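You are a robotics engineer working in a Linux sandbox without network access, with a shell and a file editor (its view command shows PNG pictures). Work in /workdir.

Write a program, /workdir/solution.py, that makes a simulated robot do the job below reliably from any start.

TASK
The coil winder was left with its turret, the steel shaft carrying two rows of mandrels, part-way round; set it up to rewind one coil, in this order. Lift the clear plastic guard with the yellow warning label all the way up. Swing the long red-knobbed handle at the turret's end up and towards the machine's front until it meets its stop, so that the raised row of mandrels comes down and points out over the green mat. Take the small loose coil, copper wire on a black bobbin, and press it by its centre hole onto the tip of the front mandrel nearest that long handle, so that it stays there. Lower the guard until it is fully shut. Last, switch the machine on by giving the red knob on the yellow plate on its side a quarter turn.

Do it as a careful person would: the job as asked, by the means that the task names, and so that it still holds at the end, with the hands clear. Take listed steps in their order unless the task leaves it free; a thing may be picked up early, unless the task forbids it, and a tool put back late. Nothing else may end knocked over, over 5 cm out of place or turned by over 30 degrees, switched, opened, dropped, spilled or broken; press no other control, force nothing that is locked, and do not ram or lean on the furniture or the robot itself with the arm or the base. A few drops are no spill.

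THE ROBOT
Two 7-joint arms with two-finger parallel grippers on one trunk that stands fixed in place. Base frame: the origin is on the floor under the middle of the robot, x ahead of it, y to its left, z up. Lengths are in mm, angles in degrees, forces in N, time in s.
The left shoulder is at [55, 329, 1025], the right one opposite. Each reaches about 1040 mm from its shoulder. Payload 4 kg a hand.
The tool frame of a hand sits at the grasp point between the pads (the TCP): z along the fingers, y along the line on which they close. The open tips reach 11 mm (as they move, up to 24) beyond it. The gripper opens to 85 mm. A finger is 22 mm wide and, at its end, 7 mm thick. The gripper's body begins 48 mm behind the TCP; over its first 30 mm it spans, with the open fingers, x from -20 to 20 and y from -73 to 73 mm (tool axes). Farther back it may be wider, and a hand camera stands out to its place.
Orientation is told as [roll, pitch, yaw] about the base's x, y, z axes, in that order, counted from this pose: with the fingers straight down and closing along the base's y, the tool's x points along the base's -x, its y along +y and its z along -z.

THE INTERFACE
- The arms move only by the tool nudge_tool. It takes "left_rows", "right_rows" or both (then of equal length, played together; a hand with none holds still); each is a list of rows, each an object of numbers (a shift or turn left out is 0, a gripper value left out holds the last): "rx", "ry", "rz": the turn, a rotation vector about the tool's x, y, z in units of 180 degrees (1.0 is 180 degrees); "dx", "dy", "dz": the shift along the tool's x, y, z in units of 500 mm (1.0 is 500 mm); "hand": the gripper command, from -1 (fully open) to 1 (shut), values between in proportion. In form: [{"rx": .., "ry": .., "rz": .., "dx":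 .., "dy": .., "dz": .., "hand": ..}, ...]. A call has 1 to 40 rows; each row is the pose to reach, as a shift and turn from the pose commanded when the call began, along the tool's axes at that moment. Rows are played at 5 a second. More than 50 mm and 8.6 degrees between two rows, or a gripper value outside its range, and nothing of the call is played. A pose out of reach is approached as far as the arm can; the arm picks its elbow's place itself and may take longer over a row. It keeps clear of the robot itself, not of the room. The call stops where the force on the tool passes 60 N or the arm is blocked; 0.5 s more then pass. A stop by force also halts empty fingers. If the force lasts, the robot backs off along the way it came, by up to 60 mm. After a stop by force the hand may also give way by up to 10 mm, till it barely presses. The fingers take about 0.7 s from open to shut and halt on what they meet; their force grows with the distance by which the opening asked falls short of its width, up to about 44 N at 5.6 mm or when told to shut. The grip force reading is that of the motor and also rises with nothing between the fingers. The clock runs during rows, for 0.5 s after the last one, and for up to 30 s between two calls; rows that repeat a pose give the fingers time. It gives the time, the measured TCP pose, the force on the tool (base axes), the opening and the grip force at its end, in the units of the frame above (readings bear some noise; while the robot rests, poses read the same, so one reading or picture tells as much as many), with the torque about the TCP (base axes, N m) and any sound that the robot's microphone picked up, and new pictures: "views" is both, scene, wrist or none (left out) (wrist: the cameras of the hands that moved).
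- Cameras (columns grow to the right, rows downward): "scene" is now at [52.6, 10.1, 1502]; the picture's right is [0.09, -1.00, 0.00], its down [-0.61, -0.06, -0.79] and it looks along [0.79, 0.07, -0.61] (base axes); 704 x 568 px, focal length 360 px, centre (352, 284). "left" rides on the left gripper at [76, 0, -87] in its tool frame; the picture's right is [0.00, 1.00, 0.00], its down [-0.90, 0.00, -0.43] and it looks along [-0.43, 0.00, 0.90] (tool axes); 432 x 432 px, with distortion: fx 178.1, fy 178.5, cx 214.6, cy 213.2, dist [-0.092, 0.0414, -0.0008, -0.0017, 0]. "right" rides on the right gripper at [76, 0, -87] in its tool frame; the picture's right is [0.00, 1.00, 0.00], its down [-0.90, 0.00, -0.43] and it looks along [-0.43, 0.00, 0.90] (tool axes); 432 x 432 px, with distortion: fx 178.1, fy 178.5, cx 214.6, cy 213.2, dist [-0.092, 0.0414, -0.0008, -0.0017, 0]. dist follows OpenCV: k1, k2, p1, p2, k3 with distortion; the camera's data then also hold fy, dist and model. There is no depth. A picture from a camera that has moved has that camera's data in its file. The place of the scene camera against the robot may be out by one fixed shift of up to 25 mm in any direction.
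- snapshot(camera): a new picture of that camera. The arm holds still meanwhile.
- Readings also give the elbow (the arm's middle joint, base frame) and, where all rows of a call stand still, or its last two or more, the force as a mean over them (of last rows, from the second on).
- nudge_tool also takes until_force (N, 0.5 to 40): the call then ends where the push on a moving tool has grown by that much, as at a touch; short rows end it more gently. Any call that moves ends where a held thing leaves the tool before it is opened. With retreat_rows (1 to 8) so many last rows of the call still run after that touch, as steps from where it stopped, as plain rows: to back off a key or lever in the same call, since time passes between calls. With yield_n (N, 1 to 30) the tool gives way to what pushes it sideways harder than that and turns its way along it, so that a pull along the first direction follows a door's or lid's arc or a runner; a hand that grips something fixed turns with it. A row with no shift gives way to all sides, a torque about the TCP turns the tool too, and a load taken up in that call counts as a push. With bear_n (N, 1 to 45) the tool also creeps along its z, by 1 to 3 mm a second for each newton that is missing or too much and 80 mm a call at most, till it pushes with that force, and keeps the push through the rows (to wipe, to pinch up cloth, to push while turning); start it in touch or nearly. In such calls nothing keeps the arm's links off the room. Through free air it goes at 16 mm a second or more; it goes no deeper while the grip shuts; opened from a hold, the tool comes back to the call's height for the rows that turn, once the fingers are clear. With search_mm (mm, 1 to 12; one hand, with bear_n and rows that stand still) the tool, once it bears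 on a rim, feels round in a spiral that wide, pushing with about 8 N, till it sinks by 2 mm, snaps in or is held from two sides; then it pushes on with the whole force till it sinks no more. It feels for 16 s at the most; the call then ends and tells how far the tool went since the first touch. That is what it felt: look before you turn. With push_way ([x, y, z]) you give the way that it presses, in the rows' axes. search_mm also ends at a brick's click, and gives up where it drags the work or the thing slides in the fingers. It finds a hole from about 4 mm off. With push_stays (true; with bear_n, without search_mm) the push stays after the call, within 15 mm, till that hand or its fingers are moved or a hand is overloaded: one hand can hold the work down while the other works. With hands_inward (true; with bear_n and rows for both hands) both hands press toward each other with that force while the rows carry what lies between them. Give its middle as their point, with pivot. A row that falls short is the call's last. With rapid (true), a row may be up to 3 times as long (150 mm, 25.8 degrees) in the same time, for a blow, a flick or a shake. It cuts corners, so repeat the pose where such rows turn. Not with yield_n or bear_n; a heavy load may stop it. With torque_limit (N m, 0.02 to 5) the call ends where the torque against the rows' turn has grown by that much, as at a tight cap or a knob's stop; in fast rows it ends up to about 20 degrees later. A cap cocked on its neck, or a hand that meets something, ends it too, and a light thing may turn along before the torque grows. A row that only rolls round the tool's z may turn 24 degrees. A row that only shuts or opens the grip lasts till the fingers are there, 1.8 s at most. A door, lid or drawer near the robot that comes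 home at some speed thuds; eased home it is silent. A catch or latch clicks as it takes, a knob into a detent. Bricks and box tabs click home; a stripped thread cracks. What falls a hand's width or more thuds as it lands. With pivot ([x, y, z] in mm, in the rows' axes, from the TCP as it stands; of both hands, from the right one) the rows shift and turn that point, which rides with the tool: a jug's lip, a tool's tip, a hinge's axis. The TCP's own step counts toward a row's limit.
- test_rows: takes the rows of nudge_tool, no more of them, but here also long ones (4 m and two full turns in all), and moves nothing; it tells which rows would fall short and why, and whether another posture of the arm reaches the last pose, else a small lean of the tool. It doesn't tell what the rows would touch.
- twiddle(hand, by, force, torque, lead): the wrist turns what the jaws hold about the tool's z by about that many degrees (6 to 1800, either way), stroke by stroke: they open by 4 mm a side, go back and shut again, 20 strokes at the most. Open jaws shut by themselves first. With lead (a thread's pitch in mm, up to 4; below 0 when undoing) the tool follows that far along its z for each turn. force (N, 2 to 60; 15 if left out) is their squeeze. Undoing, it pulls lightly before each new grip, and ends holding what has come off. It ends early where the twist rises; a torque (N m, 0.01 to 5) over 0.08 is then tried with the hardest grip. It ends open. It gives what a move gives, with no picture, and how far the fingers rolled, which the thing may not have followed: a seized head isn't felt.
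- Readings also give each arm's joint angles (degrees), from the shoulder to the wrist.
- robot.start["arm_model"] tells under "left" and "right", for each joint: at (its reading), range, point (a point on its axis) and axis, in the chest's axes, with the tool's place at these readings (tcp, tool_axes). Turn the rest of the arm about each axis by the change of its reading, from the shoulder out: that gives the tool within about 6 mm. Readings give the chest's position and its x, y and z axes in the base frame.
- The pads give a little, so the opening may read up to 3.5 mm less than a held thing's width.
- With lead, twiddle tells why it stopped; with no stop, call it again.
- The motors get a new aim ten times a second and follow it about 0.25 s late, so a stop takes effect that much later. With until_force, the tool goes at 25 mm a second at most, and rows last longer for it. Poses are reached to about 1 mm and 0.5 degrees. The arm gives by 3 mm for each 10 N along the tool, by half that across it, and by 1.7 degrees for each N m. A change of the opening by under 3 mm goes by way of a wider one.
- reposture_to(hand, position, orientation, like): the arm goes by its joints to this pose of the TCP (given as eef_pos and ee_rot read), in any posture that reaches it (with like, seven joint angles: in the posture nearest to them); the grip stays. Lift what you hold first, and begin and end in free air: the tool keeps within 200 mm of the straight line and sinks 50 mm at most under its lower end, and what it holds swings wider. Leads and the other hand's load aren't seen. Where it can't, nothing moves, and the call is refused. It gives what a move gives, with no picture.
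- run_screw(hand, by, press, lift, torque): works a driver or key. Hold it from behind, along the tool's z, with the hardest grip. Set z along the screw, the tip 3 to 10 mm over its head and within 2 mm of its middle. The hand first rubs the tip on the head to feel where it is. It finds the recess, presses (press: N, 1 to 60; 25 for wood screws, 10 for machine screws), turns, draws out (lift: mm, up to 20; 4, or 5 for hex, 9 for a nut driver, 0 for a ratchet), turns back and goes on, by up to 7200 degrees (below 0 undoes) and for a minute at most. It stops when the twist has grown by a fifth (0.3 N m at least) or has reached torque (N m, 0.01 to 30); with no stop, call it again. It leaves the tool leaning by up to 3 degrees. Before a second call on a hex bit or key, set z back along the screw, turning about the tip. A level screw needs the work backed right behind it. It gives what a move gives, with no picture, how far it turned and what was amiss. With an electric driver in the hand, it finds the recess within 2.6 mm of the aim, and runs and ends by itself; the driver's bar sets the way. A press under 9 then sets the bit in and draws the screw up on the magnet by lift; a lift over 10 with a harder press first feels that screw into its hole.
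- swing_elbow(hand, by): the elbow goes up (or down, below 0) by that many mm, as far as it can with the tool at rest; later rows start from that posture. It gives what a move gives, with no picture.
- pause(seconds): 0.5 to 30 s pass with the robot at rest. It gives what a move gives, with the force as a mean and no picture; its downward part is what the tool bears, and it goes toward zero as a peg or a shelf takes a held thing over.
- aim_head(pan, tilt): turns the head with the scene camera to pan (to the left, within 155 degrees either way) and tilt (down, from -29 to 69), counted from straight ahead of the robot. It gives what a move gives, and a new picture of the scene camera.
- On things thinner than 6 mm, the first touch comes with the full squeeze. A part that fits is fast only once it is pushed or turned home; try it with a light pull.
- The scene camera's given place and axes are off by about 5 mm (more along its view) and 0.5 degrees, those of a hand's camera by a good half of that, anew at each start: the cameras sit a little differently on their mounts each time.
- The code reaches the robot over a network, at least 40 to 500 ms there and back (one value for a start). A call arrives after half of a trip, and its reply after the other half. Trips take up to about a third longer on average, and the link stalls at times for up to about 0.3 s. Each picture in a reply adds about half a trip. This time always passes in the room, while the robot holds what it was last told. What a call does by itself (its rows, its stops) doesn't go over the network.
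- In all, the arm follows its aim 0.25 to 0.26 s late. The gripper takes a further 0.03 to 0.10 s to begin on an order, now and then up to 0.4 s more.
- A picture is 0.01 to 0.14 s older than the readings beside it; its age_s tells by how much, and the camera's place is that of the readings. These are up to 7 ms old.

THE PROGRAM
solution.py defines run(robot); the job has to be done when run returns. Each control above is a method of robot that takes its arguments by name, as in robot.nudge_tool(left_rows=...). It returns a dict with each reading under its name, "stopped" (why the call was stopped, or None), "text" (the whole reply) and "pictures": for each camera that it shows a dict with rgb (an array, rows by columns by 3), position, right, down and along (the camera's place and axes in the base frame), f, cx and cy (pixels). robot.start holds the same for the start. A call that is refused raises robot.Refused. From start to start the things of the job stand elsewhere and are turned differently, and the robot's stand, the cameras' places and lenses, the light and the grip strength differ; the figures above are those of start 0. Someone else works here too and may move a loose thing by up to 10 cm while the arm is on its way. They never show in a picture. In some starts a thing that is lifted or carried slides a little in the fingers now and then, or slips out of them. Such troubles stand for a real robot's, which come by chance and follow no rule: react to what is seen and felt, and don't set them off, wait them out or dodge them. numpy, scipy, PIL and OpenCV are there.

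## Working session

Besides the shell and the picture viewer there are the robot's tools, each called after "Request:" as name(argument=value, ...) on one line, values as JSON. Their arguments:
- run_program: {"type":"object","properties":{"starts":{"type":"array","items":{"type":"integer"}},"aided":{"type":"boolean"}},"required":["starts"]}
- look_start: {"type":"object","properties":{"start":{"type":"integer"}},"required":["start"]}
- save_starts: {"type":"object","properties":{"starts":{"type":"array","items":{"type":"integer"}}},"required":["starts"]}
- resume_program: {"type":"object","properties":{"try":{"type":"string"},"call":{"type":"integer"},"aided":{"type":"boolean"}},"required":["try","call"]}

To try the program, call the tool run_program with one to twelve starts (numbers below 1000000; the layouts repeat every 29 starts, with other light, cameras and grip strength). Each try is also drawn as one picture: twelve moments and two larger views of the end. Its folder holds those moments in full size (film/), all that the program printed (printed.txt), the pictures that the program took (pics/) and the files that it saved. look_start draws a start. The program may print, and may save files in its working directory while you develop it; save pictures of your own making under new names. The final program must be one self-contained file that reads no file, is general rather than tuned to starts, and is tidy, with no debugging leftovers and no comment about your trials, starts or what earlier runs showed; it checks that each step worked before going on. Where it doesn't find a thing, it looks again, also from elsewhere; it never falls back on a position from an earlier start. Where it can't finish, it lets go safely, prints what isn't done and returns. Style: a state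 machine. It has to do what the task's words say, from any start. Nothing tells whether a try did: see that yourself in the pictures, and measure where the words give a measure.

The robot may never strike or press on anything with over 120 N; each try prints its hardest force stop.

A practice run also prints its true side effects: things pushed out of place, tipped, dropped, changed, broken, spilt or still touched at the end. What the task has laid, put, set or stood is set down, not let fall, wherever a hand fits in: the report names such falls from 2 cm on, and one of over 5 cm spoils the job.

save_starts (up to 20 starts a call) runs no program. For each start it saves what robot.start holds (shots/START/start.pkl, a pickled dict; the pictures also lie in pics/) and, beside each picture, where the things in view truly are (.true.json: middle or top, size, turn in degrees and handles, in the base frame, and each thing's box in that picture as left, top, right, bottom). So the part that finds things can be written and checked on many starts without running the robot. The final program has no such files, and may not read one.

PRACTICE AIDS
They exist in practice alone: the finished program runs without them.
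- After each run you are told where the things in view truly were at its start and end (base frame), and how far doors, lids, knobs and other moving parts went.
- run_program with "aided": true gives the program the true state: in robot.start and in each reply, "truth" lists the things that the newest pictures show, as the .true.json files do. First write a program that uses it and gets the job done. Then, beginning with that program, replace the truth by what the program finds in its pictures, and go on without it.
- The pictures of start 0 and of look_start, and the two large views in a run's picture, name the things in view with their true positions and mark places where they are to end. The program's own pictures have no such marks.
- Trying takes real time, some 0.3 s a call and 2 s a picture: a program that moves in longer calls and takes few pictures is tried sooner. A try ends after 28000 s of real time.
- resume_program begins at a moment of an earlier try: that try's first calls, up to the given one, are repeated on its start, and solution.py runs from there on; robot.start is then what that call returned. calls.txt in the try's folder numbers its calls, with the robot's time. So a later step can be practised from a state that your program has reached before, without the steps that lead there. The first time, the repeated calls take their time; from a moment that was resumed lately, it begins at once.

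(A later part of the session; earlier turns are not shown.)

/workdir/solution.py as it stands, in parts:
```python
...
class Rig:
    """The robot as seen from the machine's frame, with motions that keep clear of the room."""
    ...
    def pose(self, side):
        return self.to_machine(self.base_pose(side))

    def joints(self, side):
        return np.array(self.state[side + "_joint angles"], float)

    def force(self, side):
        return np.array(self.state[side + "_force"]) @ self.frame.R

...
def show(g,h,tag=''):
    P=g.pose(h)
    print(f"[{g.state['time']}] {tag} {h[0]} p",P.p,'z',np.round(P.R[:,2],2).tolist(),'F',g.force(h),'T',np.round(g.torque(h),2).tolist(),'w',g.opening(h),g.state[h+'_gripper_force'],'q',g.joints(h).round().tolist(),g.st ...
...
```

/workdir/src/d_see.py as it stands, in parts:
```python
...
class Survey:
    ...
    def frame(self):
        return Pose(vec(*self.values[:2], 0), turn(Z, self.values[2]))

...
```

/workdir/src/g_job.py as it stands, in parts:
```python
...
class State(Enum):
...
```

```bash
cd /workdir && cat src/d_see.py src/e_coil.py
```

```text
# ---------------------------------------------------------------- seeing the machine

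TINTS = {
    "red": (lambda r, g, b: r - np.maximum(g, b), 0.5),
    "yellow": (lambda r, g, b: np.minimum(r, 1.5 * g - 0.5 * r) - b, 0.27),
    "copper": (lambda r, g, b: r - g, 0.4),
    "green": (lambda r, g, b: np.minimum(g - r, 3 * g - 2 * b - r), 0.35),
}
"""For each colour, its strength in a pixel, and the share of the pixel's brightness that this must reach."""


class View:
    """A picture, the machine's setting in it, and the camera's pose in the machine's frame."""

    def __init__(self, camera, picture, setting):
        self.camera, self.setting = camera, setting
        self.rgb = np.asarray(picture["rgb"], np.float32)
        R = Rotation.from_matrix(np.column_stack([picture[axis] for axis in ("right", "down", "along")])).as_matrix()
        self.given = self.pose = Pose(np.array(picture["position"], float), R)
        self.focal = vec(picture["f"], picture.get("fy", picture["f"]))
        self.centre = vec(picture["cx"], picture["cy"])
        self.distortion = np.array(picture.get("dist", np.zeros(5)), float)

    def project(self, points):
        local = (points - self.pose.p) @ self.pose.R
        depth = np.maximum(local[..., 2], 1e-3 * np.linalg.norm(local, axis=-1))
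        x, y = local[..., 0] / depth, local[..., 1] / depth
        k1, k2, p1, p2, k3 = self.distortion
        rr = x * x + y * y
        radial = 1 + rr * (k1 + rr * (k2 + rr * k3)) + 2 * (p1 * y + p2 * x)
        return np.stack([x * radial + p2 * rr, y * radial + p1 * rr], -1) * self.focal + self.centre

    def rays(self, pixels):
        flat = ((np.asarray(pixels, float) - self.centre) / self.focal).reshape(-1, 1, 2)
        plain = cv2.undistortPointsIter(flat, np.eye(3), self.distortion, None, None, (cv2.TERM_CRITERIA_COUNT, 20, 0))
        return unit(np.insert(plain.reshape(np.shape(pixels)), 2, 1, axis=-1)) @ self.pose.R.T

    def on_level(self, pixels, z):
        rays = self.rays(pixels)
        return self.pose.p + rays * (z - self.pose.p[2]) / rays[..., 2:]

    def shows(self, pixels):
        return np.all((pixels > 1) & (pixels < vec(*self.rgb.shape[1::-1]) - 2), -1)

    def strength(self, colour):
        return TINTS[colour][0](*np.moveaxis(self.rgb, -1, 0))

    def tint(self, colour):
        """How much of the colour each pixel has; from 1 on it counts as being of that colour."""
        return self.strength(colour) / np.maximum(self.rgb.max(-1), 35) / TINTS[colour][1]

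    def fill(self, colour, points):
        """For each set of points, the share that has the colour."""
        pixels = self.project(points)
        return np.mean(np.clip(2 * sample(self.tint(colour), pixels) - 1, 0, 1) * self.shows(pixels), -1)

    def outline(self, solid):
        """Points along the outline of a convex solid, and the outward direction at each in the picture."""
        toward = axes(solid.mean(0) - self.pose.p, vec(0.3, 0.5, 0.8))
        local = (solid - self.pose.p) @ toward
        ring = solid[cv2.convexHull(np.float32(1000 * local[:, :2] / local[:, 2:]), returnPoints=False)[:, 0]]
        ring = np.vstack([ring, ring[:1]])
        run = np.concatenate([[0], np.cumsum(np.linalg.norm(np.diff(ring, axis=0), axis=-1))])
        at = np.linspace(0, run[-1], int(np.clip(run[-1] / 8, 32, 200)), endpoint=False) + 1
        points, ahead = (np.column_stack([np.interp(s, run, c) for c in ring.T]) for s in (at, at + 0.5))
        along = self.project(ahead) - self.project(points)
        return points, unit(along[:, ::-1] * [1, -1] + 1e-9)

    def edges(self, colour, points, outward, reach):
        """Which of the outline's points have the colour's edge within `reach` pixels, and where it is."""
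        steps = np.arange(-reach - 2, reach + 2.1, 0.5)
        lines = self.project(points)[:, None] + steps[:, None] * outward[:, None]
        inside, level = sample(self.tint(colour), lines) > 1, sample(self.strength(colour), lines)
        middle = np.arange(4, len(steps) - 4)
        drop = level[:, middle - 1] - level[:, middle + 1]
        drop *= inside[:, middle - 3] & ~inside[:, middle + 4] & self.shows(lines[:, middle])
        k = middle[np.argmax(drop / (1 + (steps[middle] / reach) ** 2), 1)]
        near = np.take_along_axis(level, k[:, None] + np.arange(-4, 5), 1)
        share = np.clip((near - near[:, -1:]) / np.maximum(near[:, :2].max(1, keepdims=True) - near[:, -1:], 1), 0, 1)
        offset = steps[k] + 0.5 * (share.sum(1) - 4.5)
        return drop.max(1) > 4, self.project(points) + offset[:, None] * outward


def sample(image, pixels):
    """The image's values at these (column, row) places."""
    flat = np.float32(np.clip(pixels, -9, 9999)).reshape(-1, pixels.shape[-2], 2)
    values = cv2.remap(np.float32(image), flat, None, cv2.INTER_LINEAR, borderMode=cv2.BORDER_REPLICATE)
    return values.reshape(pixels.shape[:-1] + image.shape[2:])


def blobs(mask, least):
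    """The middles and sizes, in pixels, of a mask's larger patches, the largest first."""
    _, _, stats, middles = cv2.connectedComponentsWithStats(mask.astype(np.uint8))
    order = 1 + np.argsort(-stats[1:, cv2.CC_STAT_AREA])
    order = order[stats[order, cv2.CC_STAT_AREA] >= least]
    return middles[order], stats[order, cv2.CC_STAT_AREA]


GLOBE = unit(np.random.default_rng(0).normal(size=(2000, 3)))


def landmarks(setting):
    """The coloured parts of the machine, each as its colour and a convex solid."""
    return {"ball": ("red", swung(BALL, SHAFT, setting.turret) + BALL_RADIUS * GLOBE),
            "plate": ("yellow", corners(PLATE)),
            "label": ("yellow", swung(corners(LABEL), HINGE, setting.guard)),
            "mat": ("green", corners(MAT))}


DIALS = {
    "guard": ("yellow", corners(LABEL).mean(0) + GLOBE[:60] * [32, 7, 0], HINGE, np.arange(-15.0, 116)),
    "turret": ("red", BALL + 0.9 * BALL_RADIUS * GLOBE[:60], SHAFT, np.arange(-15.0, 181)),
    "switch": ("red", np.vstack([SWITCH + vec(-16, y, 0) + GLOBE[:30] * [2, 3, 3] for y in (-11, 11)]), SWITCH,
               np.arange(-45.0, 136, 3)),
}
"""For each part that turns: the colour and some points of what shows its angle, its pivot, the angles to try."""


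def gauge(views, colour, points, pivot, angles):
    """The angle to which a coloured part has turned about `pivot`, or None where the views don't show it."""
    places = np.array([swung(points, pivot, angle) for angle in angles])
    fills = np.array([view.fill(colour, places) for view in views])
    total = fills.sum(0)
    if fills[:, np.argmax(total)].max() < 0.5:
        return None
    weights = np.maximum(total - 0.8 * total.max() - 0.2 * total.min(), 0)
    patches = ndimage.label(weights > 0)[0]
    return np.average(angles, weights=weights * (patches == patches[np.argmax(total)]))


class Survey:
    """Where the machine stands and how the cameras sit, fitted to the landmarks' outlines in all pictures.

    The unknowns are the machine's x, y and turn, the angle at which the turret was left, and a shift and
    a turn for each camera. A view whose turret setting is None shows the turret as it was left.
    """

    CAMERAS = ("scene",) + SIDES
    SPREAD = np.concatenate([[1e4] * 4, [14] * 3, [0.5] * 3] + [[2.5] * 3, [0.3] * 3] * 2)

    def __init__(self):
        self.views, self.values, self.doubt = [], np.zeros(22), self.SPREAD
        self.seen = {}

    @property
    def frame(self):
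        return Pose(vec(*self.values[:2], 0), turn(Z, self.values[2]))

    @property
    def turret(self):
        return self.values[3]

    def place(self, *views):
        """Gives the views their poses in the machine's frame."""
        frame, errors = self.frame, self.values[4:].reshape(3, 2, 3)
        turns = Rotation.from_rotvec(errors[:, 1], degrees=True).as_matrix()
        for view in views:
            k = self.CAMERAS.index(view.camera)
            shift = view.given.R @ errors[k, 0] if k else errors[k, 0]
            view.pose = Pose((view.given.p + shift - frame.p) @ frame.R, frame.R.T @ view.given.R @ turns[k])

    def search(self, view):
        """Looks for the machine in one picture: each red patch may be the handle's ball."""
        view.pose = view.given
        gaps = {colour: ndimage.distance_transform_edt(view.tint(colour) < 1) for colour in ("yellow", "green")}
        marks = np.array([corners(PLATE).mean(0), corners(LABEL).mean(0)] + [vec(x, 195, MAT_Z) for x in (-285, 250)]
                         + [vec(-285, 100, MAT_Z)])
        bearings = np.arange(0.0, 360.0, 2.0)
        turns = np.array([turn(Z, bearing) for bearing in bearings])
        best = (np.inf, None)
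        for middle, area in itertools.islice(zip(*blobs(view.tint("red") > 1, 25)), 6):
            for turret in range(10, 171, 10):
                ball = swung(BALL, SHAFT, turret)
                spot = view.on_level(middle, ball[2])
                depth = (spot - view.pose.p) @ view.pose.R[:, 2]
                if depth < 200:
                    continue
                origins = spot - turns @ ball
                pixels = view.project(origins[:, None] + marks @ turns.transpose(0, 2, 1))
                gap = np.hstack([sample(gaps["yellow"], pixels[:, :2]), sample(gaps["green"], pixels[:, 2:])])
                cost = np.where(view.shows(pixels), np.minimum(gap, 20), 20).sum(1)
                cost += 40 * abs(np.log(np.sqrt(area / np.pi) * depth / (view.focal[0] * BALL_RADIUS)))
                k = np.argmin(cost)
                if cost[k] < best[0]:
                    best = (cost[k], [*origins[k, :2], wrapped(bearings[k]), turret])
        if best[0] < 50:
            self.values = np.concatenate([best[1], np.zeros(18)])
        return best[0] < 50

    def matches(self, reach):
        """The outline points found within `reach` mm of where they are expected, for each view and landmark."""
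        found = []
        for view in self.views:
            setting = view.setting if view.setting.turret is not None else view.setting._replace(turret=self.turret)
            for name, (colour, solid) in landmarks(setting).items():
                if not view.shows(view.project(solid)).any():
                    continue
                points, outward = view.outline(solid)
                pixels = reach * view.focal[0] / np.linalg.norm(points - view.pose.p, axis=-1).min()
                good, places = view.edges(colour, points, outward, np.clip(pixels, 1.5, 16))
                if name == "mat":
                    good &= (points[:, 1] > 110) & (points[:, 0] < 250)
                if good.sum() >= 6:
                    found.append((view, name, points[good], outward[good], places[good]))
        return found

    def fit(self, reaches):
        """Improves the unknowns, looking for the outlines within each of the `reaches` (mm) in turn."""
        for reach in reaches:
            self.place(*self.views)
            found, before = self.matches(reach), self.values.copy()

            def misses(values):
                self.values = values
                self.place(*self.views)
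                each = []
                for view, name, points, outward, places in found:
                    if name == "ball" and view.setting.turret is None:
                        points = points + swung(BALL, SHAFT, values[3]) - swung(BALL, SHAFT, before[3])
                    each.append(np.sum((view.project(points) - places) * outward, -1))
                return each

            def residuals(values):
                slack = max(0.5, reach / 8)
                softened = [miss / (1 + (miss / slack) ** 2) ** 0.4 / slack * np.sqrt(8 / max(len(miss), 24))
                            for miss in misses(values)]
                return np.concatenate(softened + [np.concatenate([(values - before)[:4], values[4:]]) / self.SPREAD])

            result = least_squares(residuals, before, x_scale=np.minimum(self.SPREAD, 5), max_nfev=15)
            self.doubt = np.sqrt(np.diag(np.linalg.inv(result.jac.T @ result.jac)))
            self.seen = {(view, name): np.sum(np.abs(miss) < 1) for (view, name, *_), miss in zip(found, misses(result.x))}


# ---------------------------------------------------------------- seeing the coil
# The coil's own z runs through its hole towards the end with the metal band, its x along that band.

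def coil_spots(view, spheres):
    """Where something of the coil's size stands out from the bench or the mat, the likeliest place first.

    `spheres` are the middles and radii of what the robot itself hides.
    """
    step, spots = 2.0, []
    radius = np.hypot(*np.mgrid[-16:17, -16:17]) * step
    disc, ring = (np.float32(mask / mask.sum()) for mask in (radius < 12, (radius > 22) & (radius < 32)))
    for x0, x1, y0, y1, level in ((BENCH[0] + 12, 300, -240, BENCH[3] - 15, BENCH_Z), (MAT[0] + 5, 280, 70, MAT[3], MAT_Z)):
        xs, ys = np.mgrid[x0 - 40:x1 + 40:step, y0 - 40:y1 + 40:step]
        points = np.stack([xs, ys, np.full_like(xs, level + 11)], -1)
        pixels = view.project(points)
        rgb, seen = sample(view.rgb, pixels) + 8, view.shows(pixels)
        light, green = rgb.sum(-1), sample(view.tint("green"), pixels) > 1
        surface = seen & (green if level == MAT_Z else (rgb[..., 0] > 1.2 * rgb[..., 2]) & (light > 120))
        if surface.sum() < 200:
            continue
        usual = np.median(rgb[surface], axis=0)
        nearby = np.minimum(3.0 * cv2.medianBlur(np.uint8(np.minimum(light / 3, 255)), 33), usual.sum())
        hue = np.linalg.norm(rgb / light[..., None] - usual / usual.sum(), axis=-1)
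        copper = sample(np.clip(2 * view.tint("copper") - 1.5, 0, 1), pixels)
        strange = (hue - 0.02) / 0.05 * (light < 1.15 * usual.sum()) * ~(green & (level == MAT_Z))
        odd = np.float32(np.clip(np.maximum.reduce([(0.8 - light / nearby) / 0.3, strange, copper]), 0, 1))
        score = cv2.filter2D(odd, -1, disc - ring) + np.clip(2 * cv2.filter2D(copper, -1, disc - ring), 0, 0.4)
        score *= seen & (cv2.filter2D(np.float32(surface), -1, ring) > 0.4) & (xs > x0) & (xs < x1) & (ys > y0) & (ys < y1)
        for peak in zip(*np.nonzero((score > 0.25) & (score == ndimage.maximum_filter(score, 15)))):
            sight = np.linspace(points[peak] + 8 * Z, view.pose.p, 200)
            sight = sight[np.linalg.norm(sight - view.pose.p, axis=-1) > 40]
            hidden = np.any(np.linalg.norm(sight[:, None] - spheres[0], axis=-1) < spheres[1])
            if not hidden and box_distance(sight, FIXTURES).min() > 0:
                spots.append((score[peak], points[peak] - 11 * Z))
    return [spot for _, spot in sorted(spots, key=lambda pair: -pair[0])]


def slab(half_x, half_y, radius, *levels):
    """The corners of a rounded rectangle at each of the levels."""
    angles = np.radians(np.add.outer([0, 90, 180, 270], np.linspace(0, 90, 4))).ravel()
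    signs = np.repeat([(1, 1), (-1, 1), (-1, -1), (1, -1)], 4, axis=0)
    rim = signs * [half_x - radius, half_y - radius] + radius * np.column_stack([np.cos(angles), np.sin(angles)])
    return np.vstack([np.insert(rim, 2, level, axis=1) for level in levels])


FLANGE, WINDING = slab(12.75, 11.4, 8.4, 8.6, 9.6), slab(8.8, 8.5, 6, -8.6, 8.6)
BAND, HOLE = corners((-12, 12, -5.35, 5.35, 9.6, 9.6)), corners((-3.75, 3.75, -3.75, 3.75, 9.6, 9.6))


class Patch:
    """The pixels of a view round the coil, to be compared with a drawing of it.

    With a `hand` (its pose and opening), only what is seen between the fingers counts.
    """

    def __init__(self, view, middle, hand=None):
        self.view = view
        centre = view.project(middle)
        self.scale = view.focal[0] / np.linalg.norm(middle - view.pose.p)
        span = int(23 * self.scale) + 1
        offsets = np.mgrid[-span:span + 1, -span:span + 1].reshape(2, -1).T
        pixels = np.round(centre) + offsets[np.hypot(*offsets.T) <= span]
        pixels = pixels[view.shows(pixels)]
        if hand and len(pixels):
            tool, opening = hand
            places = view.pose.p + view.rays(pixels) * np.linalg.norm(LENS)
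            pixels = pixels[np.abs((places - tool.p) @ tool.R[:, 1]) < opening / 2 - 1.5]
        if len(pixels) < 60:
            raise Trouble("the coil is out of sight")
        self.pixels = np.float32(pixels)
        rgb = view.rgb[pixels[:, 1].astype(int), pixels[:, 0].astype(int)]
        ground = unit(np.median(rgb[np.hypot(*(pixels - centre).T) > 0.75 * span], axis=0) + 1)
        self.colours = rgb - 0.6 * np.outer(rgb @ ground, ground)
        self.colours /= np.linalg.norm(self.colours - self.colours.mean(0)) + 1e-9

    def outside(self, solid):
        """How far each pixel lies outside the outline of a convex solid."""
        rim = cv2.convexHull(np.float32(self.view.project(solid)))[:, 0]
        sides = np.roll(rim, -1, axis=0) - rim
        outward = np.float32(unit(sides[:, ::-1] * [1, -1] + 1e-9))
        return (outward @ self.pixels.T - np.sum(outward * rim, 1)[:, None]).max(0)

    def misfit(self, coil):
        """What is left of the pixels when each part of the drawn coil takes the colour that suits best."""
        height = (self.view.pose.p - coil.p) @ coil.R[:, 2]
        near = vec(1, 1, np.sign(height))
        parts = [HOLE * near] * int(abs(height) > 12) + [BAND] * int(height > 12) + [FLANGE * near, WINDING, -FLANGE * near]
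        gaps = np.array([self.outside(coil.p + part @ coil.R.T) for part in parts])
        cover = 0.5 - 0.5 * np.tanh(gaps / 0.9)
        bare = np.cumprod(1 - cover, 0)
        shadow = np.exp(-np.maximum(gaps.min(0), 0) / (5 * self.scale))
        slope = (self.pixels - self.pixels.mean(0)).T / (20 * self.scale)
        shares = np.vstack([cover[:1], cover[1:] * bare[:-1], bare[-1], bare[-1] * shadow, bare[-1] * slope,
                            bare[-1] * slope ** 2]).T
        colours = np.linalg.solve(shares.T @ shares + 1e-2 * np.eye(shares.shape[1]), shares.T @ self.colours)
        return (self.colours - shares @ colours).ravel()

    def refine(self, guess, shifts, turns):
        """The pose near `guess` that fits best, and the share of the picture that it leaves unexplained.

        The coil is free to move along the `shifts` and about the `turns`, by about as much as each is long.
        """
        def moved(values):
            twist = Rotation.from_rotvec(values[len(shifts):] @ np.array(turns), degrees=True).as_matrix()
            return Pose(guess.p + values[:len(shifts)] @ np.array(shifts), twist @ guess.R)

        def residuals(values):
            return np.concatenate([self.misfit(moved(values - 1)), 0.05 * (values - 1)])

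        result = least_squares(residuals, np.ones(len(shifts) + len(turns)), diff_step=0.01, x_scale=0.1, max_nfev=15)
        return moved(result.x - 1), 2 * result.cost

    def fit(self, guesses, offsets, shifts, turns):
        """The best fit of all, when each of the guesses is tried at each of the offsets."""
        def cost(coil):
            return np.sum(self.misfit(coil) ** 2)

        starts = [min((shifted(guess, offset) for offset in offsets), key=cost) for guess in guesses]
        return min((self.refine(start, shifts, turns) for start in sorted(starts, key=cost)[:8]), key=lambda fit: fit[1])


NEARBY = [vec(x, y, 0) for x in range(-6, 7, 3) for y in range(-6, 7, 3)]
ON_A_LEVEL = ([15 * X, 15 * Y], [40 * Z])


def resting_coil(view, spot):
    """The pose of a coil that stands or lies near `spot` on a level surface, and the misfit."""
    guesses = []
    for R, period in ((np.eye(3), 180), (turn(X, 180), 180), (turn(X, 90), 360), (turn(Y, 90), 360)):
        middle = spot + Z * (np.abs(R[2]) @ COIL) / 2
        guesses += [Pose(middle, turn(Z, bearing) @ R) for bearing in range(0, period, 20)]
    return Patch(view, spot + 12 * Z).fit(guesses, NEARBY, *ON_A_LEVEL)


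def held_coil(view, tool, opening, guess):
    """The pose of a coil between the fingers, where it may have slid from `guess`, and the misfit."""
    closing = tool.R[:, 1]
    across = unit(np.cross(closing, guess.p - view.pose.p))
    toward = np.cross(across, closing)
    offsets = [s * across for s in range(-10, 11, 2)]
    return Patch(view, guess.p, (tool, opening)).fit([guess], offsets, [15 * across, 3 * toward, 1.5 * closing],
                                                     [3 * closing, 15 * toward])
```

```bash
cd /workdir && cat src/f_ways.py src/g_job.py
```

```text
# ---------------------------------------------------------------- ways to take hold

class Stroke:
    """A way for one hand to hold a part of the machine and swing it about an axis along X."""

    def __init__(self, side, pose_at, exit_at, opening, width, holding):
        self.side, self.pose_at, self.exit_at = side, pose_at, exit_at
        self.opening, self.width, self.holding = opening, width, holding

    def arc(self, start, end, step):
        return [self.pose_at(angle) for angle in np.linspace(start, end, int(abs(end - start) / step) + 2)]

    def move(self, start, end, setting_at):
        work = self.arc(start, end, 7)
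        settings = [setting_at(angle) for angle in np.linspace(start, end, len(work))]
        return Move(self.side, self.exit_at(start)[::-1], work, self.exit_at(end), self.opening, self.holding, settings)

    def angle(self, tool):
        """The angle of the part when the hand has this pose."""
        def distance(angle):
            pose = self.pose_at(angle)
            return np.sum((pose.p - tool.p) ** 2) + 100 * np.sum((pose.R - tool.R) ** 2)

        return min(np.arange(-20, 190, 0.5), key=distance)


def guard_stroke(side, dip):
    """The guard's bow, pinched from its near end."""
    R = axes(turn(Y, dip) @ X, -Z)

    def pose_at(angle):
        return backed(Pose(swung(BOW, HINGE, angle), turn(X, angle) @ R), 8)

    def exit_at(angle):
        free = backed(pose_at(angle), 40)
        return [free, shifted(free, vec(-110, 0, 0) + turn(X, angle) @ vec(0, 25, 30))]

    return Stroke(side, pose_at, exit_at, opening=28, width=10, holding="bow")


def turret_stroke(side, pointing, middle):
    """The handle's ball, gripped across the rod as that lies at the `middle` angle."""
    closing = np.cross(pointing, turn(X, middle) @ (HUB - BALL))
    top = np.cross(closing, pointing)
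    R = axes(pointing, top * np.sign(top[2]))

    def pose_at(angle):
        return backed(Pose(swung(BALL, SHAFT, angle), R), 5)

    return Stroke(side, pose_at, lambda angle: [backed(pose_at(angle), 70)], opening=58, width=34, holding="ball")


def switch_stroke(side, toward, lean, flip):
    """The switch's blade, by its faces or its ends; the fingers lean from its axis by `lean`, `toward` that way."""
    cos, sin = np.cos(np.radians(lean)), np.sin(np.radians(lean))
    R = axes(cos * X + sin * toward, flip * (cos * toward - sin * X))
    by_ends = abs(toward[2]) > 0.5
    middle = SWITCH - X * (9 * cos + PAD_HALF_WIDTH * sin)

    def pose_at(angle):
        return backed(Pose(middle, turn(X, angle) @ R), FINGERTIP - 9 + (0 if by_ends else 2))

    def exit_at(angle):
        return [shifted(backed(pose_at(angle), 35), -25 * X)]

    return Stroke(side, pose_at, exit_at, opening=48 if by_ends else 30, width=30 if by_ends else 8, holding="switch")


def guard_strokes():
    return [guard_stroke(side, dip) for side in ("right", "left") for dip in (38, 42, 34)]


def turret_strokes(start):
    directions = [vec(1, -0.3, -1), vec(1, 0, -0.5), vec(0.3, 0, -1), vec(1, -1, -1), vec(1, 0.6, -1)]
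    return [turret_stroke(side, pointing, start / 2) for side in SIDES for pointing in directions]


def switch_strokes():
    return [switch_stroke(side, toward, lean, flip) for lean in (0, 25, 45, 55, 62, 68, 74) for side in SIDES
            for toward in (-Y, -Z, Y, Z)[:4 if lean else 2] for flip in (1, -1)]


class Grasp(namedtuple("Grasp", "side axis sign tilt")):
    """A way to pinch the coil: across its `axis` (0 or 1), with the fingers tilted from the vertical."""

    OPENING = 44.0

    def frame(self, coil):
        """The level direction in which the fingers point, and the direction in which the coil goes onto the pin."""
        ahead = unit(np.cross(self.sign * coil.R[:, self.axis], Z))
        return ahead, -Z if abs(coil.R[2, 2]) > 0.5 else ahead

    def pose(self, coil):
        """The tool's pose: the pads lie across the trailing flange and end just above the surface."""
        ahead, lead = self.frame(coil)
        cos, sin = np.cos(np.radians(self.tilt)), np.sin(np.radians(self.tilt))
        R = axes(sin * ahead - cos * Z, cos * ahead + sin * Z)
        aim = coil.p - 9 * lead + (0 if lead[2] < -0.5 else 5) * Z
        floor = coil.p[2] - np.abs(coil.R[2]) @ COIL / 2
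        return backed(Pose(aim, R), FINGERTIP - (aim[2] - floor - 1.8 - PAD_HALF_WIDTH * sin) / cos)

    def way_in(self, coil):
        above = shifted(self.pose(coil), 12 * Z)
        return [backed(above, 70), above]


def grasps(coil, tilts):
    """The ways to pinch a resting coil, those that point along X first."""
    found = [Grasp(side, axis, sign, tilt) for side in SIDES for tilt in tilts for axis in (0, 1) for sign in (1, -1)
             if abs(coil.R[2, axis]) < 0.5]
    return sorted(found, key=lambda grasp: (grasp.side, tilts.index(grasp.tilt) * 0.3 - grasp.frame(coil)[0][0]))


def in_hand(tool, coil):
    """The coil's pose in the tool's frame."""
    return Pose((coil.p - tool.p) @ tool.R, tool.R.T @ coil.R)


def in_room(tool, held):
    return Pose(tool.p + tool.R @ held.p, tool.R @ held.R)


def at_pin(held, attitude, gap):
    """The tool's pose that holds the coil in this attitude, `gap` mm in front of the pin's tip."""
    R = attitude @ held.R.T
    return Pose(PIN_TIP + Y * (COIL[2] / 2 + gap) - R @ held.p, R)


class Delivery(namedtuple("Delivery", "grasp roll")):
    """A way to take the coil from where it rests to the pin; `roll` is where the fingers' closing line ends up."""

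    def attitude(self, coil):
        lead, closing = self.grasp.frame(coil)[1], self.grasp.pose(coil).R[:, 1]
        return np.round(axes(-Y, self.roll) @ axes(lead, closing).T @ coil.R)

    def move(self, coil):
        tool, way_in = self.grasp.pose(coil), self.grasp.way_in(coil)
        near, seated = (at_pin(in_hand(tool, coil), self.attitude(coil), gap) for gap in (30, -COIL[2]))
        lifted = shifted(way_in[0], Z * np.clip(850 - way_in[0].p[2], 0, 60))
        work = [tool, *way_in[::-1], lifted, shifted(near, vec(-30, 50, 0)), near]
        return Move(self.grasp.side, way_in, work, [seated], Grasp.OPENING, "coil")


class Shift(namedtuple("Shift", "grasp place")):
    """A way to take the coil to a roomier place on the bench, turned so that the fingers point along X."""

    def move(self, coil):
        tool, way_in = self.grasp.pose(coil), self.grasp.way_in(coil)
        spin = axes(Z, X) @ axes(Z, self.grasp.frame(coil)[0]).T
        there = Pose(vec(*self.place, BENCH_Z + np.abs(coil.R[2]) @ COIL / 2), spin @ coil.R)
        way_out = self.grasp.way_in(there)
        level = shifted(way_out[0], Z * (way_in[0].p[2] - way_out[0].p[2]))
        work = [tool, *way_in[::-1], level, *way_out]
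        return Move(self.grasp.side, way_in, work, [self.grasp.pose(there), *way_out[::-1]], Grasp.OPENING, "coil")


# ---------------------------------------------------------------- the job

ROOM = {"guard": 7, "turret": 25, "switch": 15, "coil": 14}
"""The gap in mm that is enough for the hand that works on each part."""
SLACK = {"guard": 8, "turret": 5, "switch": 20}
"""How far in degrees a part may seem to be from its stop in a picture."""


class State(Enum):
    FIND_MACHINE = "finding the machine"
    SIZE_UP = "measuring where the machine stands"
    RAISE_GUARD = "lifting the guard"
    SWING_TURRET = "swinging the turret to its stop"
    FIND_COIL = "finding the coil"
    TAKE_COIL = "taking the coil"
    PRESS_COIL = "pressing the coil onto the mandrel"
    SHUT_GUARD = "shutting the guard"
    SWITCH_ON = "switching the machine on"
    LOOK_OVER = "checking the result"
    DONE = "done"


class Job:
    """The state machine. Each state's method checks its own result and returns the next state."""

    TRIES = {State.FIND_COIL: 4, State.TAKE_COIL: 8, State.PRESS_COIL: 4}
    AFTER_TROUBLE = {State.TAKE_COIL: State.FIND_COIL, State.PRESS_COIL: State.FIND_COIL}
    GOOD_FIT = 0.33

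    def __init__(self, robot):
        self.robot, self.rig, self.survey = robot, Rig(robot), Survey()
        self.turret_moved, self.switch = False, 0.0
        self.coil = self.delivery = self.carry = self.attitude = self.held = None
        self.shifts = 0

    def run(self):
        state, failures = State.FIND_MACHINE, Counter()
        while state is not State.DONE:
            try:
                state = getattr(self, state.name.lower())()
            except (Trouble, self.robot.Refused) as trouble:
                print(f"Trouble with {state.value}: {trouble}")
                failures[state] += 1
                if failures[state] >= self.TRIES.get(state, 3):
                    return self.give_up(state)
                state = self.AFTER_TROUBLE.get(state, state)
        print("Done: the turret is at its stop, the coil on its mandrel, the guard shut and the machine on.")

    def give_up(self, state):
        if state is not State.FIND_MACHINE:
            for side in SIDES:
                with suppress(Trouble, self.robot.Refused):
                    self.rig.park(side)
        left = list(State)[list(State).index(state):-1]
        print("Not done: " + "; ".join(step.value for step in left) + ".")

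    # Looking

    def view(self, camera, picture=None):
        picture = picture or self.robot.snapshot(camera=camera)["pictures"][camera]
        view = View(camera, picture, self.rig.setting if self.turret_moved else self.rig.setting._replace(turret=None))
        self.survey.place(view)
        return view

    def learn(self, *views, reaches=(6, 3)):
        """Adds views to the survey."""
        self.survey.views += views
        self.survey.fit(reaches)
        self.rig.frame = self.survey.frame
        if not self.turret_moved:
            self.rig.setting = self.rig.setting._replace(turret=self.survey.turret)

    def stand_back(self):
        """Takes both arms out of the way, and gives the view from the head."""
        for side in SIDES[::-1]:
            self.rig.park(side)
        return self.view("scene")

    def look_at(self, target, offsets, enough=35):
        """A view of a point, from the first of these offsets at which a hand finds room."""
        ups = [X, vec(1, -1, 0), vec(1, 1, 0), -Y, Y, -X]
        poses = [looking(target + offset, target, up + 0.5 * Z) for offset in offsets for up in ups]
        return self.view(self.rig.place_hand(SIDES, poses, enough))

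    def angle_of(self, part, views):
        """Reads the angle of the guard, the turret or the switch from views, and from close by if they fail."""
        colour, points, pivot, angles = DIALS[part]
        angle = gauge(views, colour, points, pivot, angles)
        if angle is None:
            closer = self.look_at(points.mean(0), [vec(-220, 120, 160), vec(-260, 0, 80), vec(-120, 60, 260)])
            angle = gauge([closer, self.stand_back()], colour, points, pivot, angles)
        if angle is None:
            raise Trouble(f"the {part} is not to be seen")
        return angle

    @staticmethod
    def coil_is_on(view):
        return view.fill("copper", PIN_TIP - 9 * Y + 5 * GLOBE[:40]) > 0.4

    # The machine

    def find_machine(self):
        pan, tilt = self.rig.state["head pan, tilt"]
        for aim in ((pan, tilt), (0, 40), (-45, 40), (45, 40), (-90, 40), (90, 40)):
            if aim != (pan, tilt):
                self.rig.call("aim_head", pan=aim[0], tilt=aim[1])
            scene = self.view("scene")
            if self.survey.search(scene):
                self.survey.views = []
                self.learn(scene, reaches=(30, 15, 6))
                self.learn(*(self.view(side) for side in SIDES), reaches=(35, 25, 15, 8, 4, 3))
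                if sum(count >= 12 for count in self.survey.seen.values()) >= 3:
                    return State.SIZE_UP
        raise Trouble("the machine is not to be seen")

    def size_up(self):
        self.rig.park("right")
        ball = swung(BALL, SHAFT, self.rig.setting.turret)
        for offset in (vec(-130, 90, 150), vec(-40, 160, 170), vec(-170, 0, 110)):
            self.learn(self.look_at(ball + vec(40, 0, -20), [offset, 1.3 * offset]), reaches=(10, 5, 3))
            if self.survey.doubt[:2].max() < 1.6:
                return State.RAISE_GUARD
        raise Trouble("the pictures don't agree well enough")

    def swing(self, part, strokes, start, end, overshoot):
        """Takes hold of a part, swings it against its stop at `end`, lets go, and tells the angle that is seen then."""
        rig = self.rig

        def setting_at(angle):
            return rig.setting._replace(**{part: angle}) if part in Setting._fields else rig.setting

        stroke, q = rig.choose(strokes, lambda way: way.move(start, end, setting_at), enough=ROOM[part])
        side, sign = stroke.side, np.sign(end - start)
        rig.grip(side, stroke.opening)
        rig.travel(side, q)
        self.learn(self.view(side))
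        angle = start
        try:
            rig.glide(side, stroke.exit_at(start)[::-1] + [stroke.pose_at(start)], step=12, rest=3)
            if abs(rig.grip(side, 0) - stroke.width) > 4:
                raise Trouble(f"the fingers missed the {stroke.holding}")
            self.turret_moved |= part == "turret"
            for _ in range(3):
                slow = end - sign * min(10, abs(end - angle))
                rig.follow(side, stroke.arc(angle, slow, 3.7)[1:] + stroke.arc(slow, end + sign * overshoot, 1.6)[1:])
                angle = stroke.angle(rig.pose(side))
                if sign * (angle - end) > -1.5:
                    break
            else:
                if part == "guard" and angle < GUARD_SWING - 10:
                    rig.follow(side, stroke.arc(angle, 0, 3))
                    angle = stroke.angle(rig.pose(side))
                raise Trouble(f"the {part} did not reach its stop")
        finally:
            rig.setting = setting_at(float(np.clip(angle, *sorted((start, end)))))
            rig.grip(side, stroke.opening)
            rig.follow(side, stroke.exit_at(angle), step=12)
        close = self.view(side)
        seen = self.angle_of(part, [close, self.stand_back()])
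        if abs(seen - end) > SLACK[part]:
            rig.setting = setting_at(seen)
            raise Trouble(f"the {part} is at {seen:.0f} degrees")
        rig.setting = setting_at(end)
        close.setting = setting_at(end) if self.turret_moved else setting_at(end)._replace(turret=None)
        self.learn(close)

    def raise_guard(self):
        self.stand_back()
        self.swing("guard", guard_strokes(), self.rig.setting.guard, GUARD_SWING, overshoot=4)
        return State.SWING_TURRET

    def swing_turret(self):
        self.stand_back()
        start = self.rig.setting.turret
        self.swing("turret", turret_strokes(start), start, 0.0, overshoot=6)
        return State.FIND_COIL

    def shut_guard(self):
        self.stand_back()
        self.swing("guard", guard_strokes(), self.rig.setting.guard, 0.0, overshoot=3)
        return State.SWITCH_ON

    def switch_on(self):
        start = self.angle_of("switch", [self.stand_back()])
        self.swing("switch", switch_strokes(), 0.0 if start < SLACK["switch"] else start, 90.0, overshoot=6)
        return State.LOOK_OVER

    def look_over(self):
        scene = self.stand_back()
        for part, angle in (("guard", 0), ("turret", 0), ("switch", 90)):
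            if abs(self.angle_of(part, [scene]) - angle) > SLACK[part]:
                raise Trouble(f"the {part} has moved")
        if not self.coil_is_on(scene):
            raise Trouble("the coil is not on its mandrel")
        return State.DONE

    # The coil

    def inspect(self, spot):
        """Looks down on a spot, and again where the coil turns out to be; tells whether it was found."""
        for _ in range(3):
            view = self.look_at(spot, [vec(-30, 0, 190), vec(-50, 30, 220), vec(-60, 60, 280)], enough=25)
            self.learn(view)
            spots = [near for near in coil_spots(view, self.rig.spheres()) if np.linalg.norm(near - spot) < 170]
            fits = [resting_coil(view, near) for near in spots[:3]]
            if not fits:
                return False
            coil, misfit = min(fits, key=lambda fit: fit[1])
            if np.linalg.norm((coil.p - spot)[:2]) < 45:
                self.coil = coil
                return misfit < self.GOOD_FIT
            spot = vec(*coil.p[:2], MAT_Z if coil.p[2] > MAT_Z else BENCH_Z)
        return False

    def overviews(self):
        scene = self.stand_back()
        yield scene
        for target in (vec(-300, 250, BENCH_Z), vec(-150, 170, MAT_Z), vec(-150, 420, BENCH_Z), vec(-370, -60, BENCH_Z)):
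            with suppress(Trouble):
                yield self.look_at(target, [vec(-120, 120, 300), vec(-200, 100, 300)])

    def find_coil(self):
        if self.held is not None:
            self.put_back()
        for view in self.overviews():
            if view.camera == "scene" and self.coil_is_on(view):
                return State.SHUT_GUARD
            for spot in coil_spots(view, self.rig.spheres())[:2]:
                with suppress(Trouble):
                    if self.inspect(spot):
                        return State.TAKE_COIL
        raise Trouble("the coil is not to be seen")

    def track(self, side):
        """Makes sure that the coil is still where it was seen, and takes its pose from this closer view."""
        patch = Patch(self.view(side), self.coil.p, (self.rig.pose(side), self.rig.opening(side)))
        coil, misfit = patch.fit([self.coil], NEARBY, *ON_A_LEVEL)
        if misfit > self.GOOD_FIT or np.linalg.norm(coil.p - self.coil.p) > 7:
            raise Trouble("the coil is no longer where it was")
        self.coil = coil

    def pick(self, way, q):
        """Pinches the coil and lifts it clear; gives the rest of the way."""
        rig, grasp, side = self.rig, way.grasp, way.grasp.side
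        rig.grip(side, Grasp.OPENING)
        rig.travel(side, q)
        self.track(side)
        try:
            rig.glide(side, grasp.way_in(self.coil), step=12)
            self.track(side)
            rig.glide(side, grasp.way_in(self.coil)[1:], rest=1)
            rig.glide(side, [grasp.pose(self.coil)], step=4)
            if not self.is_coil(rig.grip(side, 0)):
                raise Trouble("the fingers missed the coil")
        except Trouble:
            rig.grip(side, Grasp.OPENING)
            rig.follow(side, grasp.way_in(self.coil)[::-1], step=12)
            raise
        tool, move = rig.pose(side), way.move(self.coil)
        self.held = in_hand(tool, self.coil)
        self.held.p[1] = 0
        self.carry = move._replace(work=move.work[:1])
        return move

    @staticmethod
    def is_coil(opening):
        return COIL[1] - 3.5 < opening < COIL[0] + 3

    def check_grip(self):
        if not self.is_coil(self.rig.opening(self.carry.side)):
            self.held = None
            raise Trouble("the coil slipped out of the fingers")

    def take_along(self, poses):
        """Carries the coil through poses, and notes them as the way back."""
        for pose in poses:
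            try:
                self.rig.glide(self.carry.side, [pose], step=16, rest=1)
            finally:
                self.check_grip()
            self.carry.work.append(pose)

    def set_down(self, above, rest):
        """Lowers the coil from `above` until it rests, lets go and draws back."""
        rig, side = self.rig, self.carry.side
        rig.follow(side, [above, shifted(rest, -2 * Z)], step=2, until_force=4)
        rig.grip(side, Grasp.OPENING)
        self.held = None
        rig.follow(side, [above, backed(above, 70)], step=12)

    def put_back(self):
        """Returns the coil to where it was taken from, to be gripped anew."""
        rest, *way = self.carry.work
        above = shifted(rest, 12 * Z)
        self.rig.follow(self.carry.side, way[::-1] + [above], step=16)
        self.set_down(above, rest)

    def take_coil(self):
        rig, coil = self.rig, self.coil
        deliveries = [Delivery(grasp, roll) for grasp in grasps(coil, (45, 35, 55)) for roll in (Z, -Z, X, -X)]
        shifts = [Shift(grasp, place) for grasp in grasps(coil, (45, 25, 60, 0)) for place in ((-300, 330), (-330, 280))]
        way, q = rig.choose(deliveries + shifts * (self.shifts < 3), lambda way: way.move(coil), enough=ROOM["coil"])
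        move = self.pick(way, q)
        if isinstance(way, Shift):
            self.shifts += 1
            self.take_along(move.work[1:])
            self.set_down(move.work[-1], move.way_out[0])
            return State.FIND_COIL
        self.attitude = way.attitude(self.coil)
        self.take_along(move.work[1:3])
        self.see_grip()
        self.take_along(move.work[3:])
        return State.PRESS_COIL

    def see_grip(self):
        """Measures how the coil sits in the fingers."""
        side = self.carry.side
        view, tool = self.view(side), self.rig.pose(side)
        coil, _ = held_coil(view, tool, self.rig.opening(side), in_room(tool, self.held))
        self.held = in_hand(tool, coil)

    def depth(self):
        """How far the held coil is on the pin."""
        return PIN_TIP[1] + COIL[2] / 2 - in_room(self.rig.pose(self.carry.side), self.held).p[1]

    def push(self):
        """Feels for the pin with the coil's hole and presses the coil home; tells whether it went home."""
        rig, side = self.rig, self.carry.side
        for _ in range(2):
            rig.glide(side, [at_pin(self.held, self.attitude, 8)], step=8)
        rig.follow(side, [at_pin(self.held, self.attitude, -10)], step=1.5, until_force=4)
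        self.check_grip()
        touch, way = self.depth(), (-Y @ rig.pose(side).R).tolist()
        rig.call("nudge_tool", **{side + "_rows": [{}] * 4}, bear_n=22, push_way=way, search_mm=7)
        for force in (28, 34, 38):
            self.check_grip()
            before = self.depth()
            if before - touch < 2:
                return False
            R = at_pin(self.held, self.attitude, 0).R
            straight = Pose(in_room(rig.pose(side), self.held).p - R @ self.held.p, R)
            rig.follow(side, [straight], angle=1, rest=8, bear_n=force, push_way=(-Y @ rig.pose(side).R).tolist())
            if self.depth() - before < 2 and self.depth() - touch > 12 and self.depth() > 14:
                return True
        return False

    def press_coil(self):
        rig, side = self.rig, self.carry.side
        for _ in range(3):
            self.see_grip()
            try:
                home = self.push()
                if home:
                    rig.grip(side, Grasp.OPENING)
                    self.held = None
            finally:
                rig.follow(side, [shifted(rig.pose(side), 45 * Y)], step=5)
            if home:
                rig.follow(side, [backed(rig.pose(side), 50)])
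                if not self.coil_is_on(self.stand_back()):
                    raise Trouble("the coil did not stay on the mandrel")
                return State.SHUT_GUARD
            self.check_grip()
        raise Trouble("the coil does not go onto the mandrel")


def run(robot):
    Job(robot).run()
```

```bash
cd /workdir && cat dev/mod.py dev/t_plan.py pr.sh; ls runs; cat runs/011_start0/calls.txt | tail -5; cat shots/0/pics/000_scene.true.json 2>/dev/null | head -60 || ls shots/0
```

```text
import glob,pickle,json,time,os
for _f in sorted(glob.glob('/workdir/src/*.py')):
    if os.environ.get('SKIP','#') in _f: continue
    exec(compile(open(_f).read(),_f,'exec'))
np.set_printoptions(precision=1,suppress=True,linewidth=200)
def tr(n):
    t={x['name']:x for x in json.load(open(f'/workdir/shots/{n%29}/pics/000_scene.true.json'))['things']}
    g=t['turret handle']; a=unit(g['axis']); F=Pose(np.array(g['pivot'])*[1,1,0],np.column_stack([a,np.cross(Z,a),Z]))
    c=t['loosely wound reject coil']; yaw=np.degrees(np.arctan2(a[1],a[0]))
    return F,yaw,(np.array(c['centre'])-F.p)@F.R,c['yaw']-yaw
def st(n): return pickle.load(open(f'/workdir/shots/{n}/start.pkl','rb'))
def overlay(view,setting,s=3,found=None):
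    im=cv2.resize(view.rgb[...,::-1].astype(np.uint8),None,fx=s,fy=s,interpolation=cv2.INTER_CUBIC)
    P=lambda u:tuple(np.round((np.clip(u,-999,1999)+.5)*s-.5).astype(int).tolist())
    for name,(c,solid) in landmarks(setting).items():
        p,o=view.outline(solid)
        for u in view.project(p): cv2.circle(im,P(u),1,(255,0,255),-1)
    for v,name,p,o,pl in found or []:
        if v is view:
            for u in pl: cv2.circle(im,P(u),1,(255,255,0),-1)
    return im
exec(open('/workdir/dev/mod.py').read())
import sys
class Fake: Refused=KeyError
def rig(n):
    r=Fake(); r.start=st(n); g=Rig(r); g.frame=tr(n)[0]; g.setting=Setting(0,80); g.steps=0
    def rep(side,q):
        t=g.chains[side].forward(q)[0]; g.state=dict(g.state); g.state[side+'_joint angles']=q; g.state[side+'_eef_pos']=t.p; g.steps+=1
        g.state[side+'_ee_rot']=Rotation.from_matrix(t.R@FINGERS_DOWN).as_euler('xyz',degrees=True); return True
    g.reposture=rep; return g
def play(g,mv,q):
    g.state=dict(g.state); g.state[mv.side+'_width']=mv.opening; g.steps=0; t=time.time(); g.travel(mv.side,q); a=g.steps; q=q[None]
    for p,s in g.stages(mv): q=g.chains[mv.side].inverse(q,g.to_base(p),3)[0]
    g.reposture(mv.side,q[0]); g.setting=s; g.steps=0; g.park(mv.side); return f'steps {a},{g.steps} {time.time()-t:.0f}s'
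if __name__=='__main__':
  for n in (map(int,sys.argv[1:]) if sys.argv[1:] else [0,1,2,11,5,15,10,13]):
    g=rig(n); g.park('right'); g.park('left'); print('--',n,g.steps)
    for part,S,a,b in (('guard',guard_strokes(),0,100),('turret',turret_strokes(80),80,0),('guard',guard_strokes(),100,0),('switch',switch_strokes(),0,90)):
        sa=lambda x:g.setting._replace(**{part:x}) if part!='switch' else g.setting
        t=time.time()
        try:
            w,q=g.choose(S,lambda w:w.move(a,b,sa),ROOM[part]); mv=w.move(a,b,sa)
            print(part,w.side,S.index(w),'z',np.round(w.pose_at(a).R[:,2],2).tolist(),round(g.rate(mv)[0],1),q.round(),f'{time.time()-t:.0f}s',play(g,mv,q))
        except Trouble as e: print(part,e)
sed -E "s/q \[[^]]*\]//; s/\[\(array.*//; s/stopped in row ([0-9]+) \((left|right) hand\): the force on the tool changed.*/FORCE \1/" $1/printed.txt | cut -c1-${2:-220}
002_start1
004_start0
005_start0
006_start0
007_start0
008_start0
009_start0
010_start0
011_start0
97 169.1 s reposture_to
98 172.9 s reposture_to
99 175.9 s reposture_to
100 179.0 s reposture_to
101 180.3 s nudge_tool
{"time_s": 0.0, "things": [{"name": "clear winder guard", "centre": [920.0, -141.0, 1077.0], "handles": [[800.0, -140.0, 1124.0]], "moves": "turns", "axis": [1.0, 0.0, 0.0], "pivot": [900.0, -260.0, 1122.0], "now": -0.0, "shut_open": [0.0, 100.0], "box": [404, 164, 520, 349]}, {"name": "turret handle", "centre": [908.0, 32.0, 972.0], "handles": [[459.0, -55.0, 975.0]], "moves": "turns", "axis": [1.0, 0.0, 0.0], "pivot": [900.0, 34.0, 972.0], "now": 80.0, "shut_open": [0.0, 180.0], "box": [336, 174, 418, 396]}, {"name": "loosely wound reject coil", "centre": [624.0, 438.0, 719.0], "size": [26.0, 24.0, 19.0], "yaw": 118.0, "tilt": 0, "foot_top_z": [710.0, 729.0], "box": [207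, 374, 219, 387]}, {"name": "sixth side A mandrel", "top": [674.0, 85.0, 1083.0], "size": [8.0, 19.0], "yaw": -180.0}, {"name": "main switch", "centre": [562.0, -275.0, 945.0], "handles": [[555.0, -275.0, 945.0]], "moves": "turns", "axis": [1.0, 0.0, 0.0], "pivot": [573.0, -275.0, 945.0], "now": 0.0, "shut_open": [0.0, 90.0], "box": [507, 353, 526, 368]}, {"name": "sixth winding flyer", "centre": [674.0, -144.0, 1007.0], "moves": "turns", "axis": [0.0, -1.0, 0.0], "pivot": [674.0, -110.0, 1007.0], "now": 0.0, "shut_open": [0.0, 360.0], "box": [420, 282, 477, 313]}]}
```

```bash
cd /workdir && cat > dev/wrap.py <<'EOF'


# ---- DEV WRAPPER
import pickle, time as _time, traceback as _tb
_LOG = []
def _log(*a):
    _LOG.append(" ".join(str(x) for x in a))
def _r(v, n=1):
    return np.round(np.asarray(v, float), n).tolist()
class _Spy:
    def __init__(s, robot):
        s._r = robot; s.start = robot.start; s.Refused = robot.Refused; s.n = 0; s.job = None; s.t = 0; s.pics = []
    def __getattr__(s, name):
        def f(**kw):
            s.n += 1
            try:
                r = getattr(s._r, name)(**kw)
            except s._r.Refused as e:
                _log(s.n, name, "REFUSED", str(e)[:300]); raise
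            side = kw.get("hand") or ("left" if "left_rows" in kw else "right" if "right_rows" in kw else None)
            rig = s.job.rig
            line = f"{s.n} t{r.get('time', 0):.0f} {name} {side or kw.get('camera', '')}"
            if side and side + "_eef_pos" in r:
                old = rig.state; rig.state = r
                p = rig.pose(side)
                rows = kw.get(side + "_rows")
                line += f" rows{len(rows) if rows else ''} p{_r(p.p)} z{_r(p.R[:, 2], 2)} F{_r(rig.force(side))} T{_r(np.array(r[side + '_wrist_torque']) @ rig.frame.R, 2)} w{r[side + '_width']}"
                if name == "reposture_to":
                    line = f"{s.n} t{r.get('time', 0):.0f} rep {side} p{_r(p.p, 0)} dq{np.abs(rig.joints(side) - kw['like']).max():.0f}"
                line += " " + str({k: v for k, v in kw.items() if k in ("until_force", "bear_n", "search_mm", "torque_limit")} or "")
                rig.state = old
            if r.get("stopped"): line += " STOP " + str(r["stopped"])[:200]
            for l in r.get("text", "").splitlines():
                if any(k in l.lower() for k in ("sound", "click", "thud", "felt", "short", "sank", "search")): line += " | " + l[:200]
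            if r.get("truth"):
                T = r["truth"]; T = T["things"] if isinstance(T, dict) else T
                for t in T:
                    if t["name"] in ("clear winder guard", "turret handle", "main switch"): line += f" {t['name'].split()[-1]}={t['now']}"
                    if "reject" in t["name"]: line += f" coil={_r((np.array(t['centre']) - rig.frame.p) @ rig.frame.R)},{t.get('yaw')},{t.get('tilt')}"
            for cam, pic in (r.get("pictures") or {}).items():
                s.pics.append((s.n, cam, pic, tuple(rig.setting), rig.frame, {k: v for k, v in r.items() if k not in ("pictures", "text")}))
            _log(line)
            return r
        return f
def _trace(cls, name, show):
    f = getattr(cls, name) if not isinstance(cls, dict) else cls[name]
    def g(*a, **k):
        t = _time.process_time()
        try:
            out = f(*a, **k)
        except Trouble as e:
            _log(f"  !! {name}: {e}"); raise
        _log(f"  >> {name} ({_time.process_time() - t:.1f}s)", show(out, *a, **k))
        return out
    if isinstance(cls, dict): cls[name] = g
    else: setattr(cls, name, g)
def _pose(p): return f"{_r(p.p)} x{_r(p.R[:, 0], 2)} z{_r(p.R[:, 2], 2)}"
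for _s in State:
    if _s is not State.DONE: _trace(Job, _s.name.lower(), lambda o, *a: f"======== -> {o.name}")
_trace(Job, "learn", lambda o, j, *a, **k: f"{_r(j.survey.values[:4], 2)} doubt {_r(j.survey.doubt[:4], 2)} seen {[(v.camera[0], n, int(c)) for (v, n), c in j.survey.seen.items() if v in a]}")
_trace(Job, "angle_of", lambda o, j, part, v: f"{part} {o:.1f}")
_trace(Job, "depth", lambda o, j: f"{o:.1f}")
_trace(Job, "see_grip", lambda o, j: _pose(j.held))
_trace(Job, "track", lambda o, j, s: _pose(j.coil))
_trace(Patch, "fit", lambda o, *a: _pose(o[0]) + f" misfit {o[1]:.2f}")
_trace(globals(), "coil_spots", lambda o, *a: _r(o[:4], 0))
_trace(Rig, "choose", lambda o, rig, ways, as_move, enough: f"{type(o[0]).__name__} #{[w is o[0] for w in ways].index(True)} {o[0] if isinstance(o[0], (Delivery, Shift)) else ''} merit {rig.merit:.1f} q{_r(o[1], 0)}")
_rate = Rig.rate
def _rate2(rig, move):
    out = _rate(rig, move); rig.merit = out[0]; return out
Rig.rate = _rate2
def run(robot):
    spy = _Spy(robot); job = spy.job = Job(spy)
    try:
        _main(job, spy) if "_main" in globals() else job.run()
    except Exception:
        print(_tb.format_exc()); _log(_tb.format_exc())
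    finally:
        open("log.txt", "w").write("\n".join(_LOG) + "\n")
        pickle.dump([(n, c, p, s, tuple(f), r) for n, c, p, s, f, r in spy.pics], open("pics.pkl", "wb"))
        print("frame", _r(job.survey.values[:4], 2), "calls", spy.n, "cpu", round(_time.process_time()))
EOF
cat > build.sh <<'EOF'
#!/bin/sh
# build.sh [dev [extra]]
cd /workdir
cat src/*.py > solution.py
[ -n "$1" ] && cat dev/wrap.py >> solution.py
[ -n "$2" ] && cat "$2" >> solution.py
python3 -m py_compile solution.py && wc -l solution.py
EOF
chmod +x build.sh; ./build.sh dev
```

```text
1436 solution.py
```

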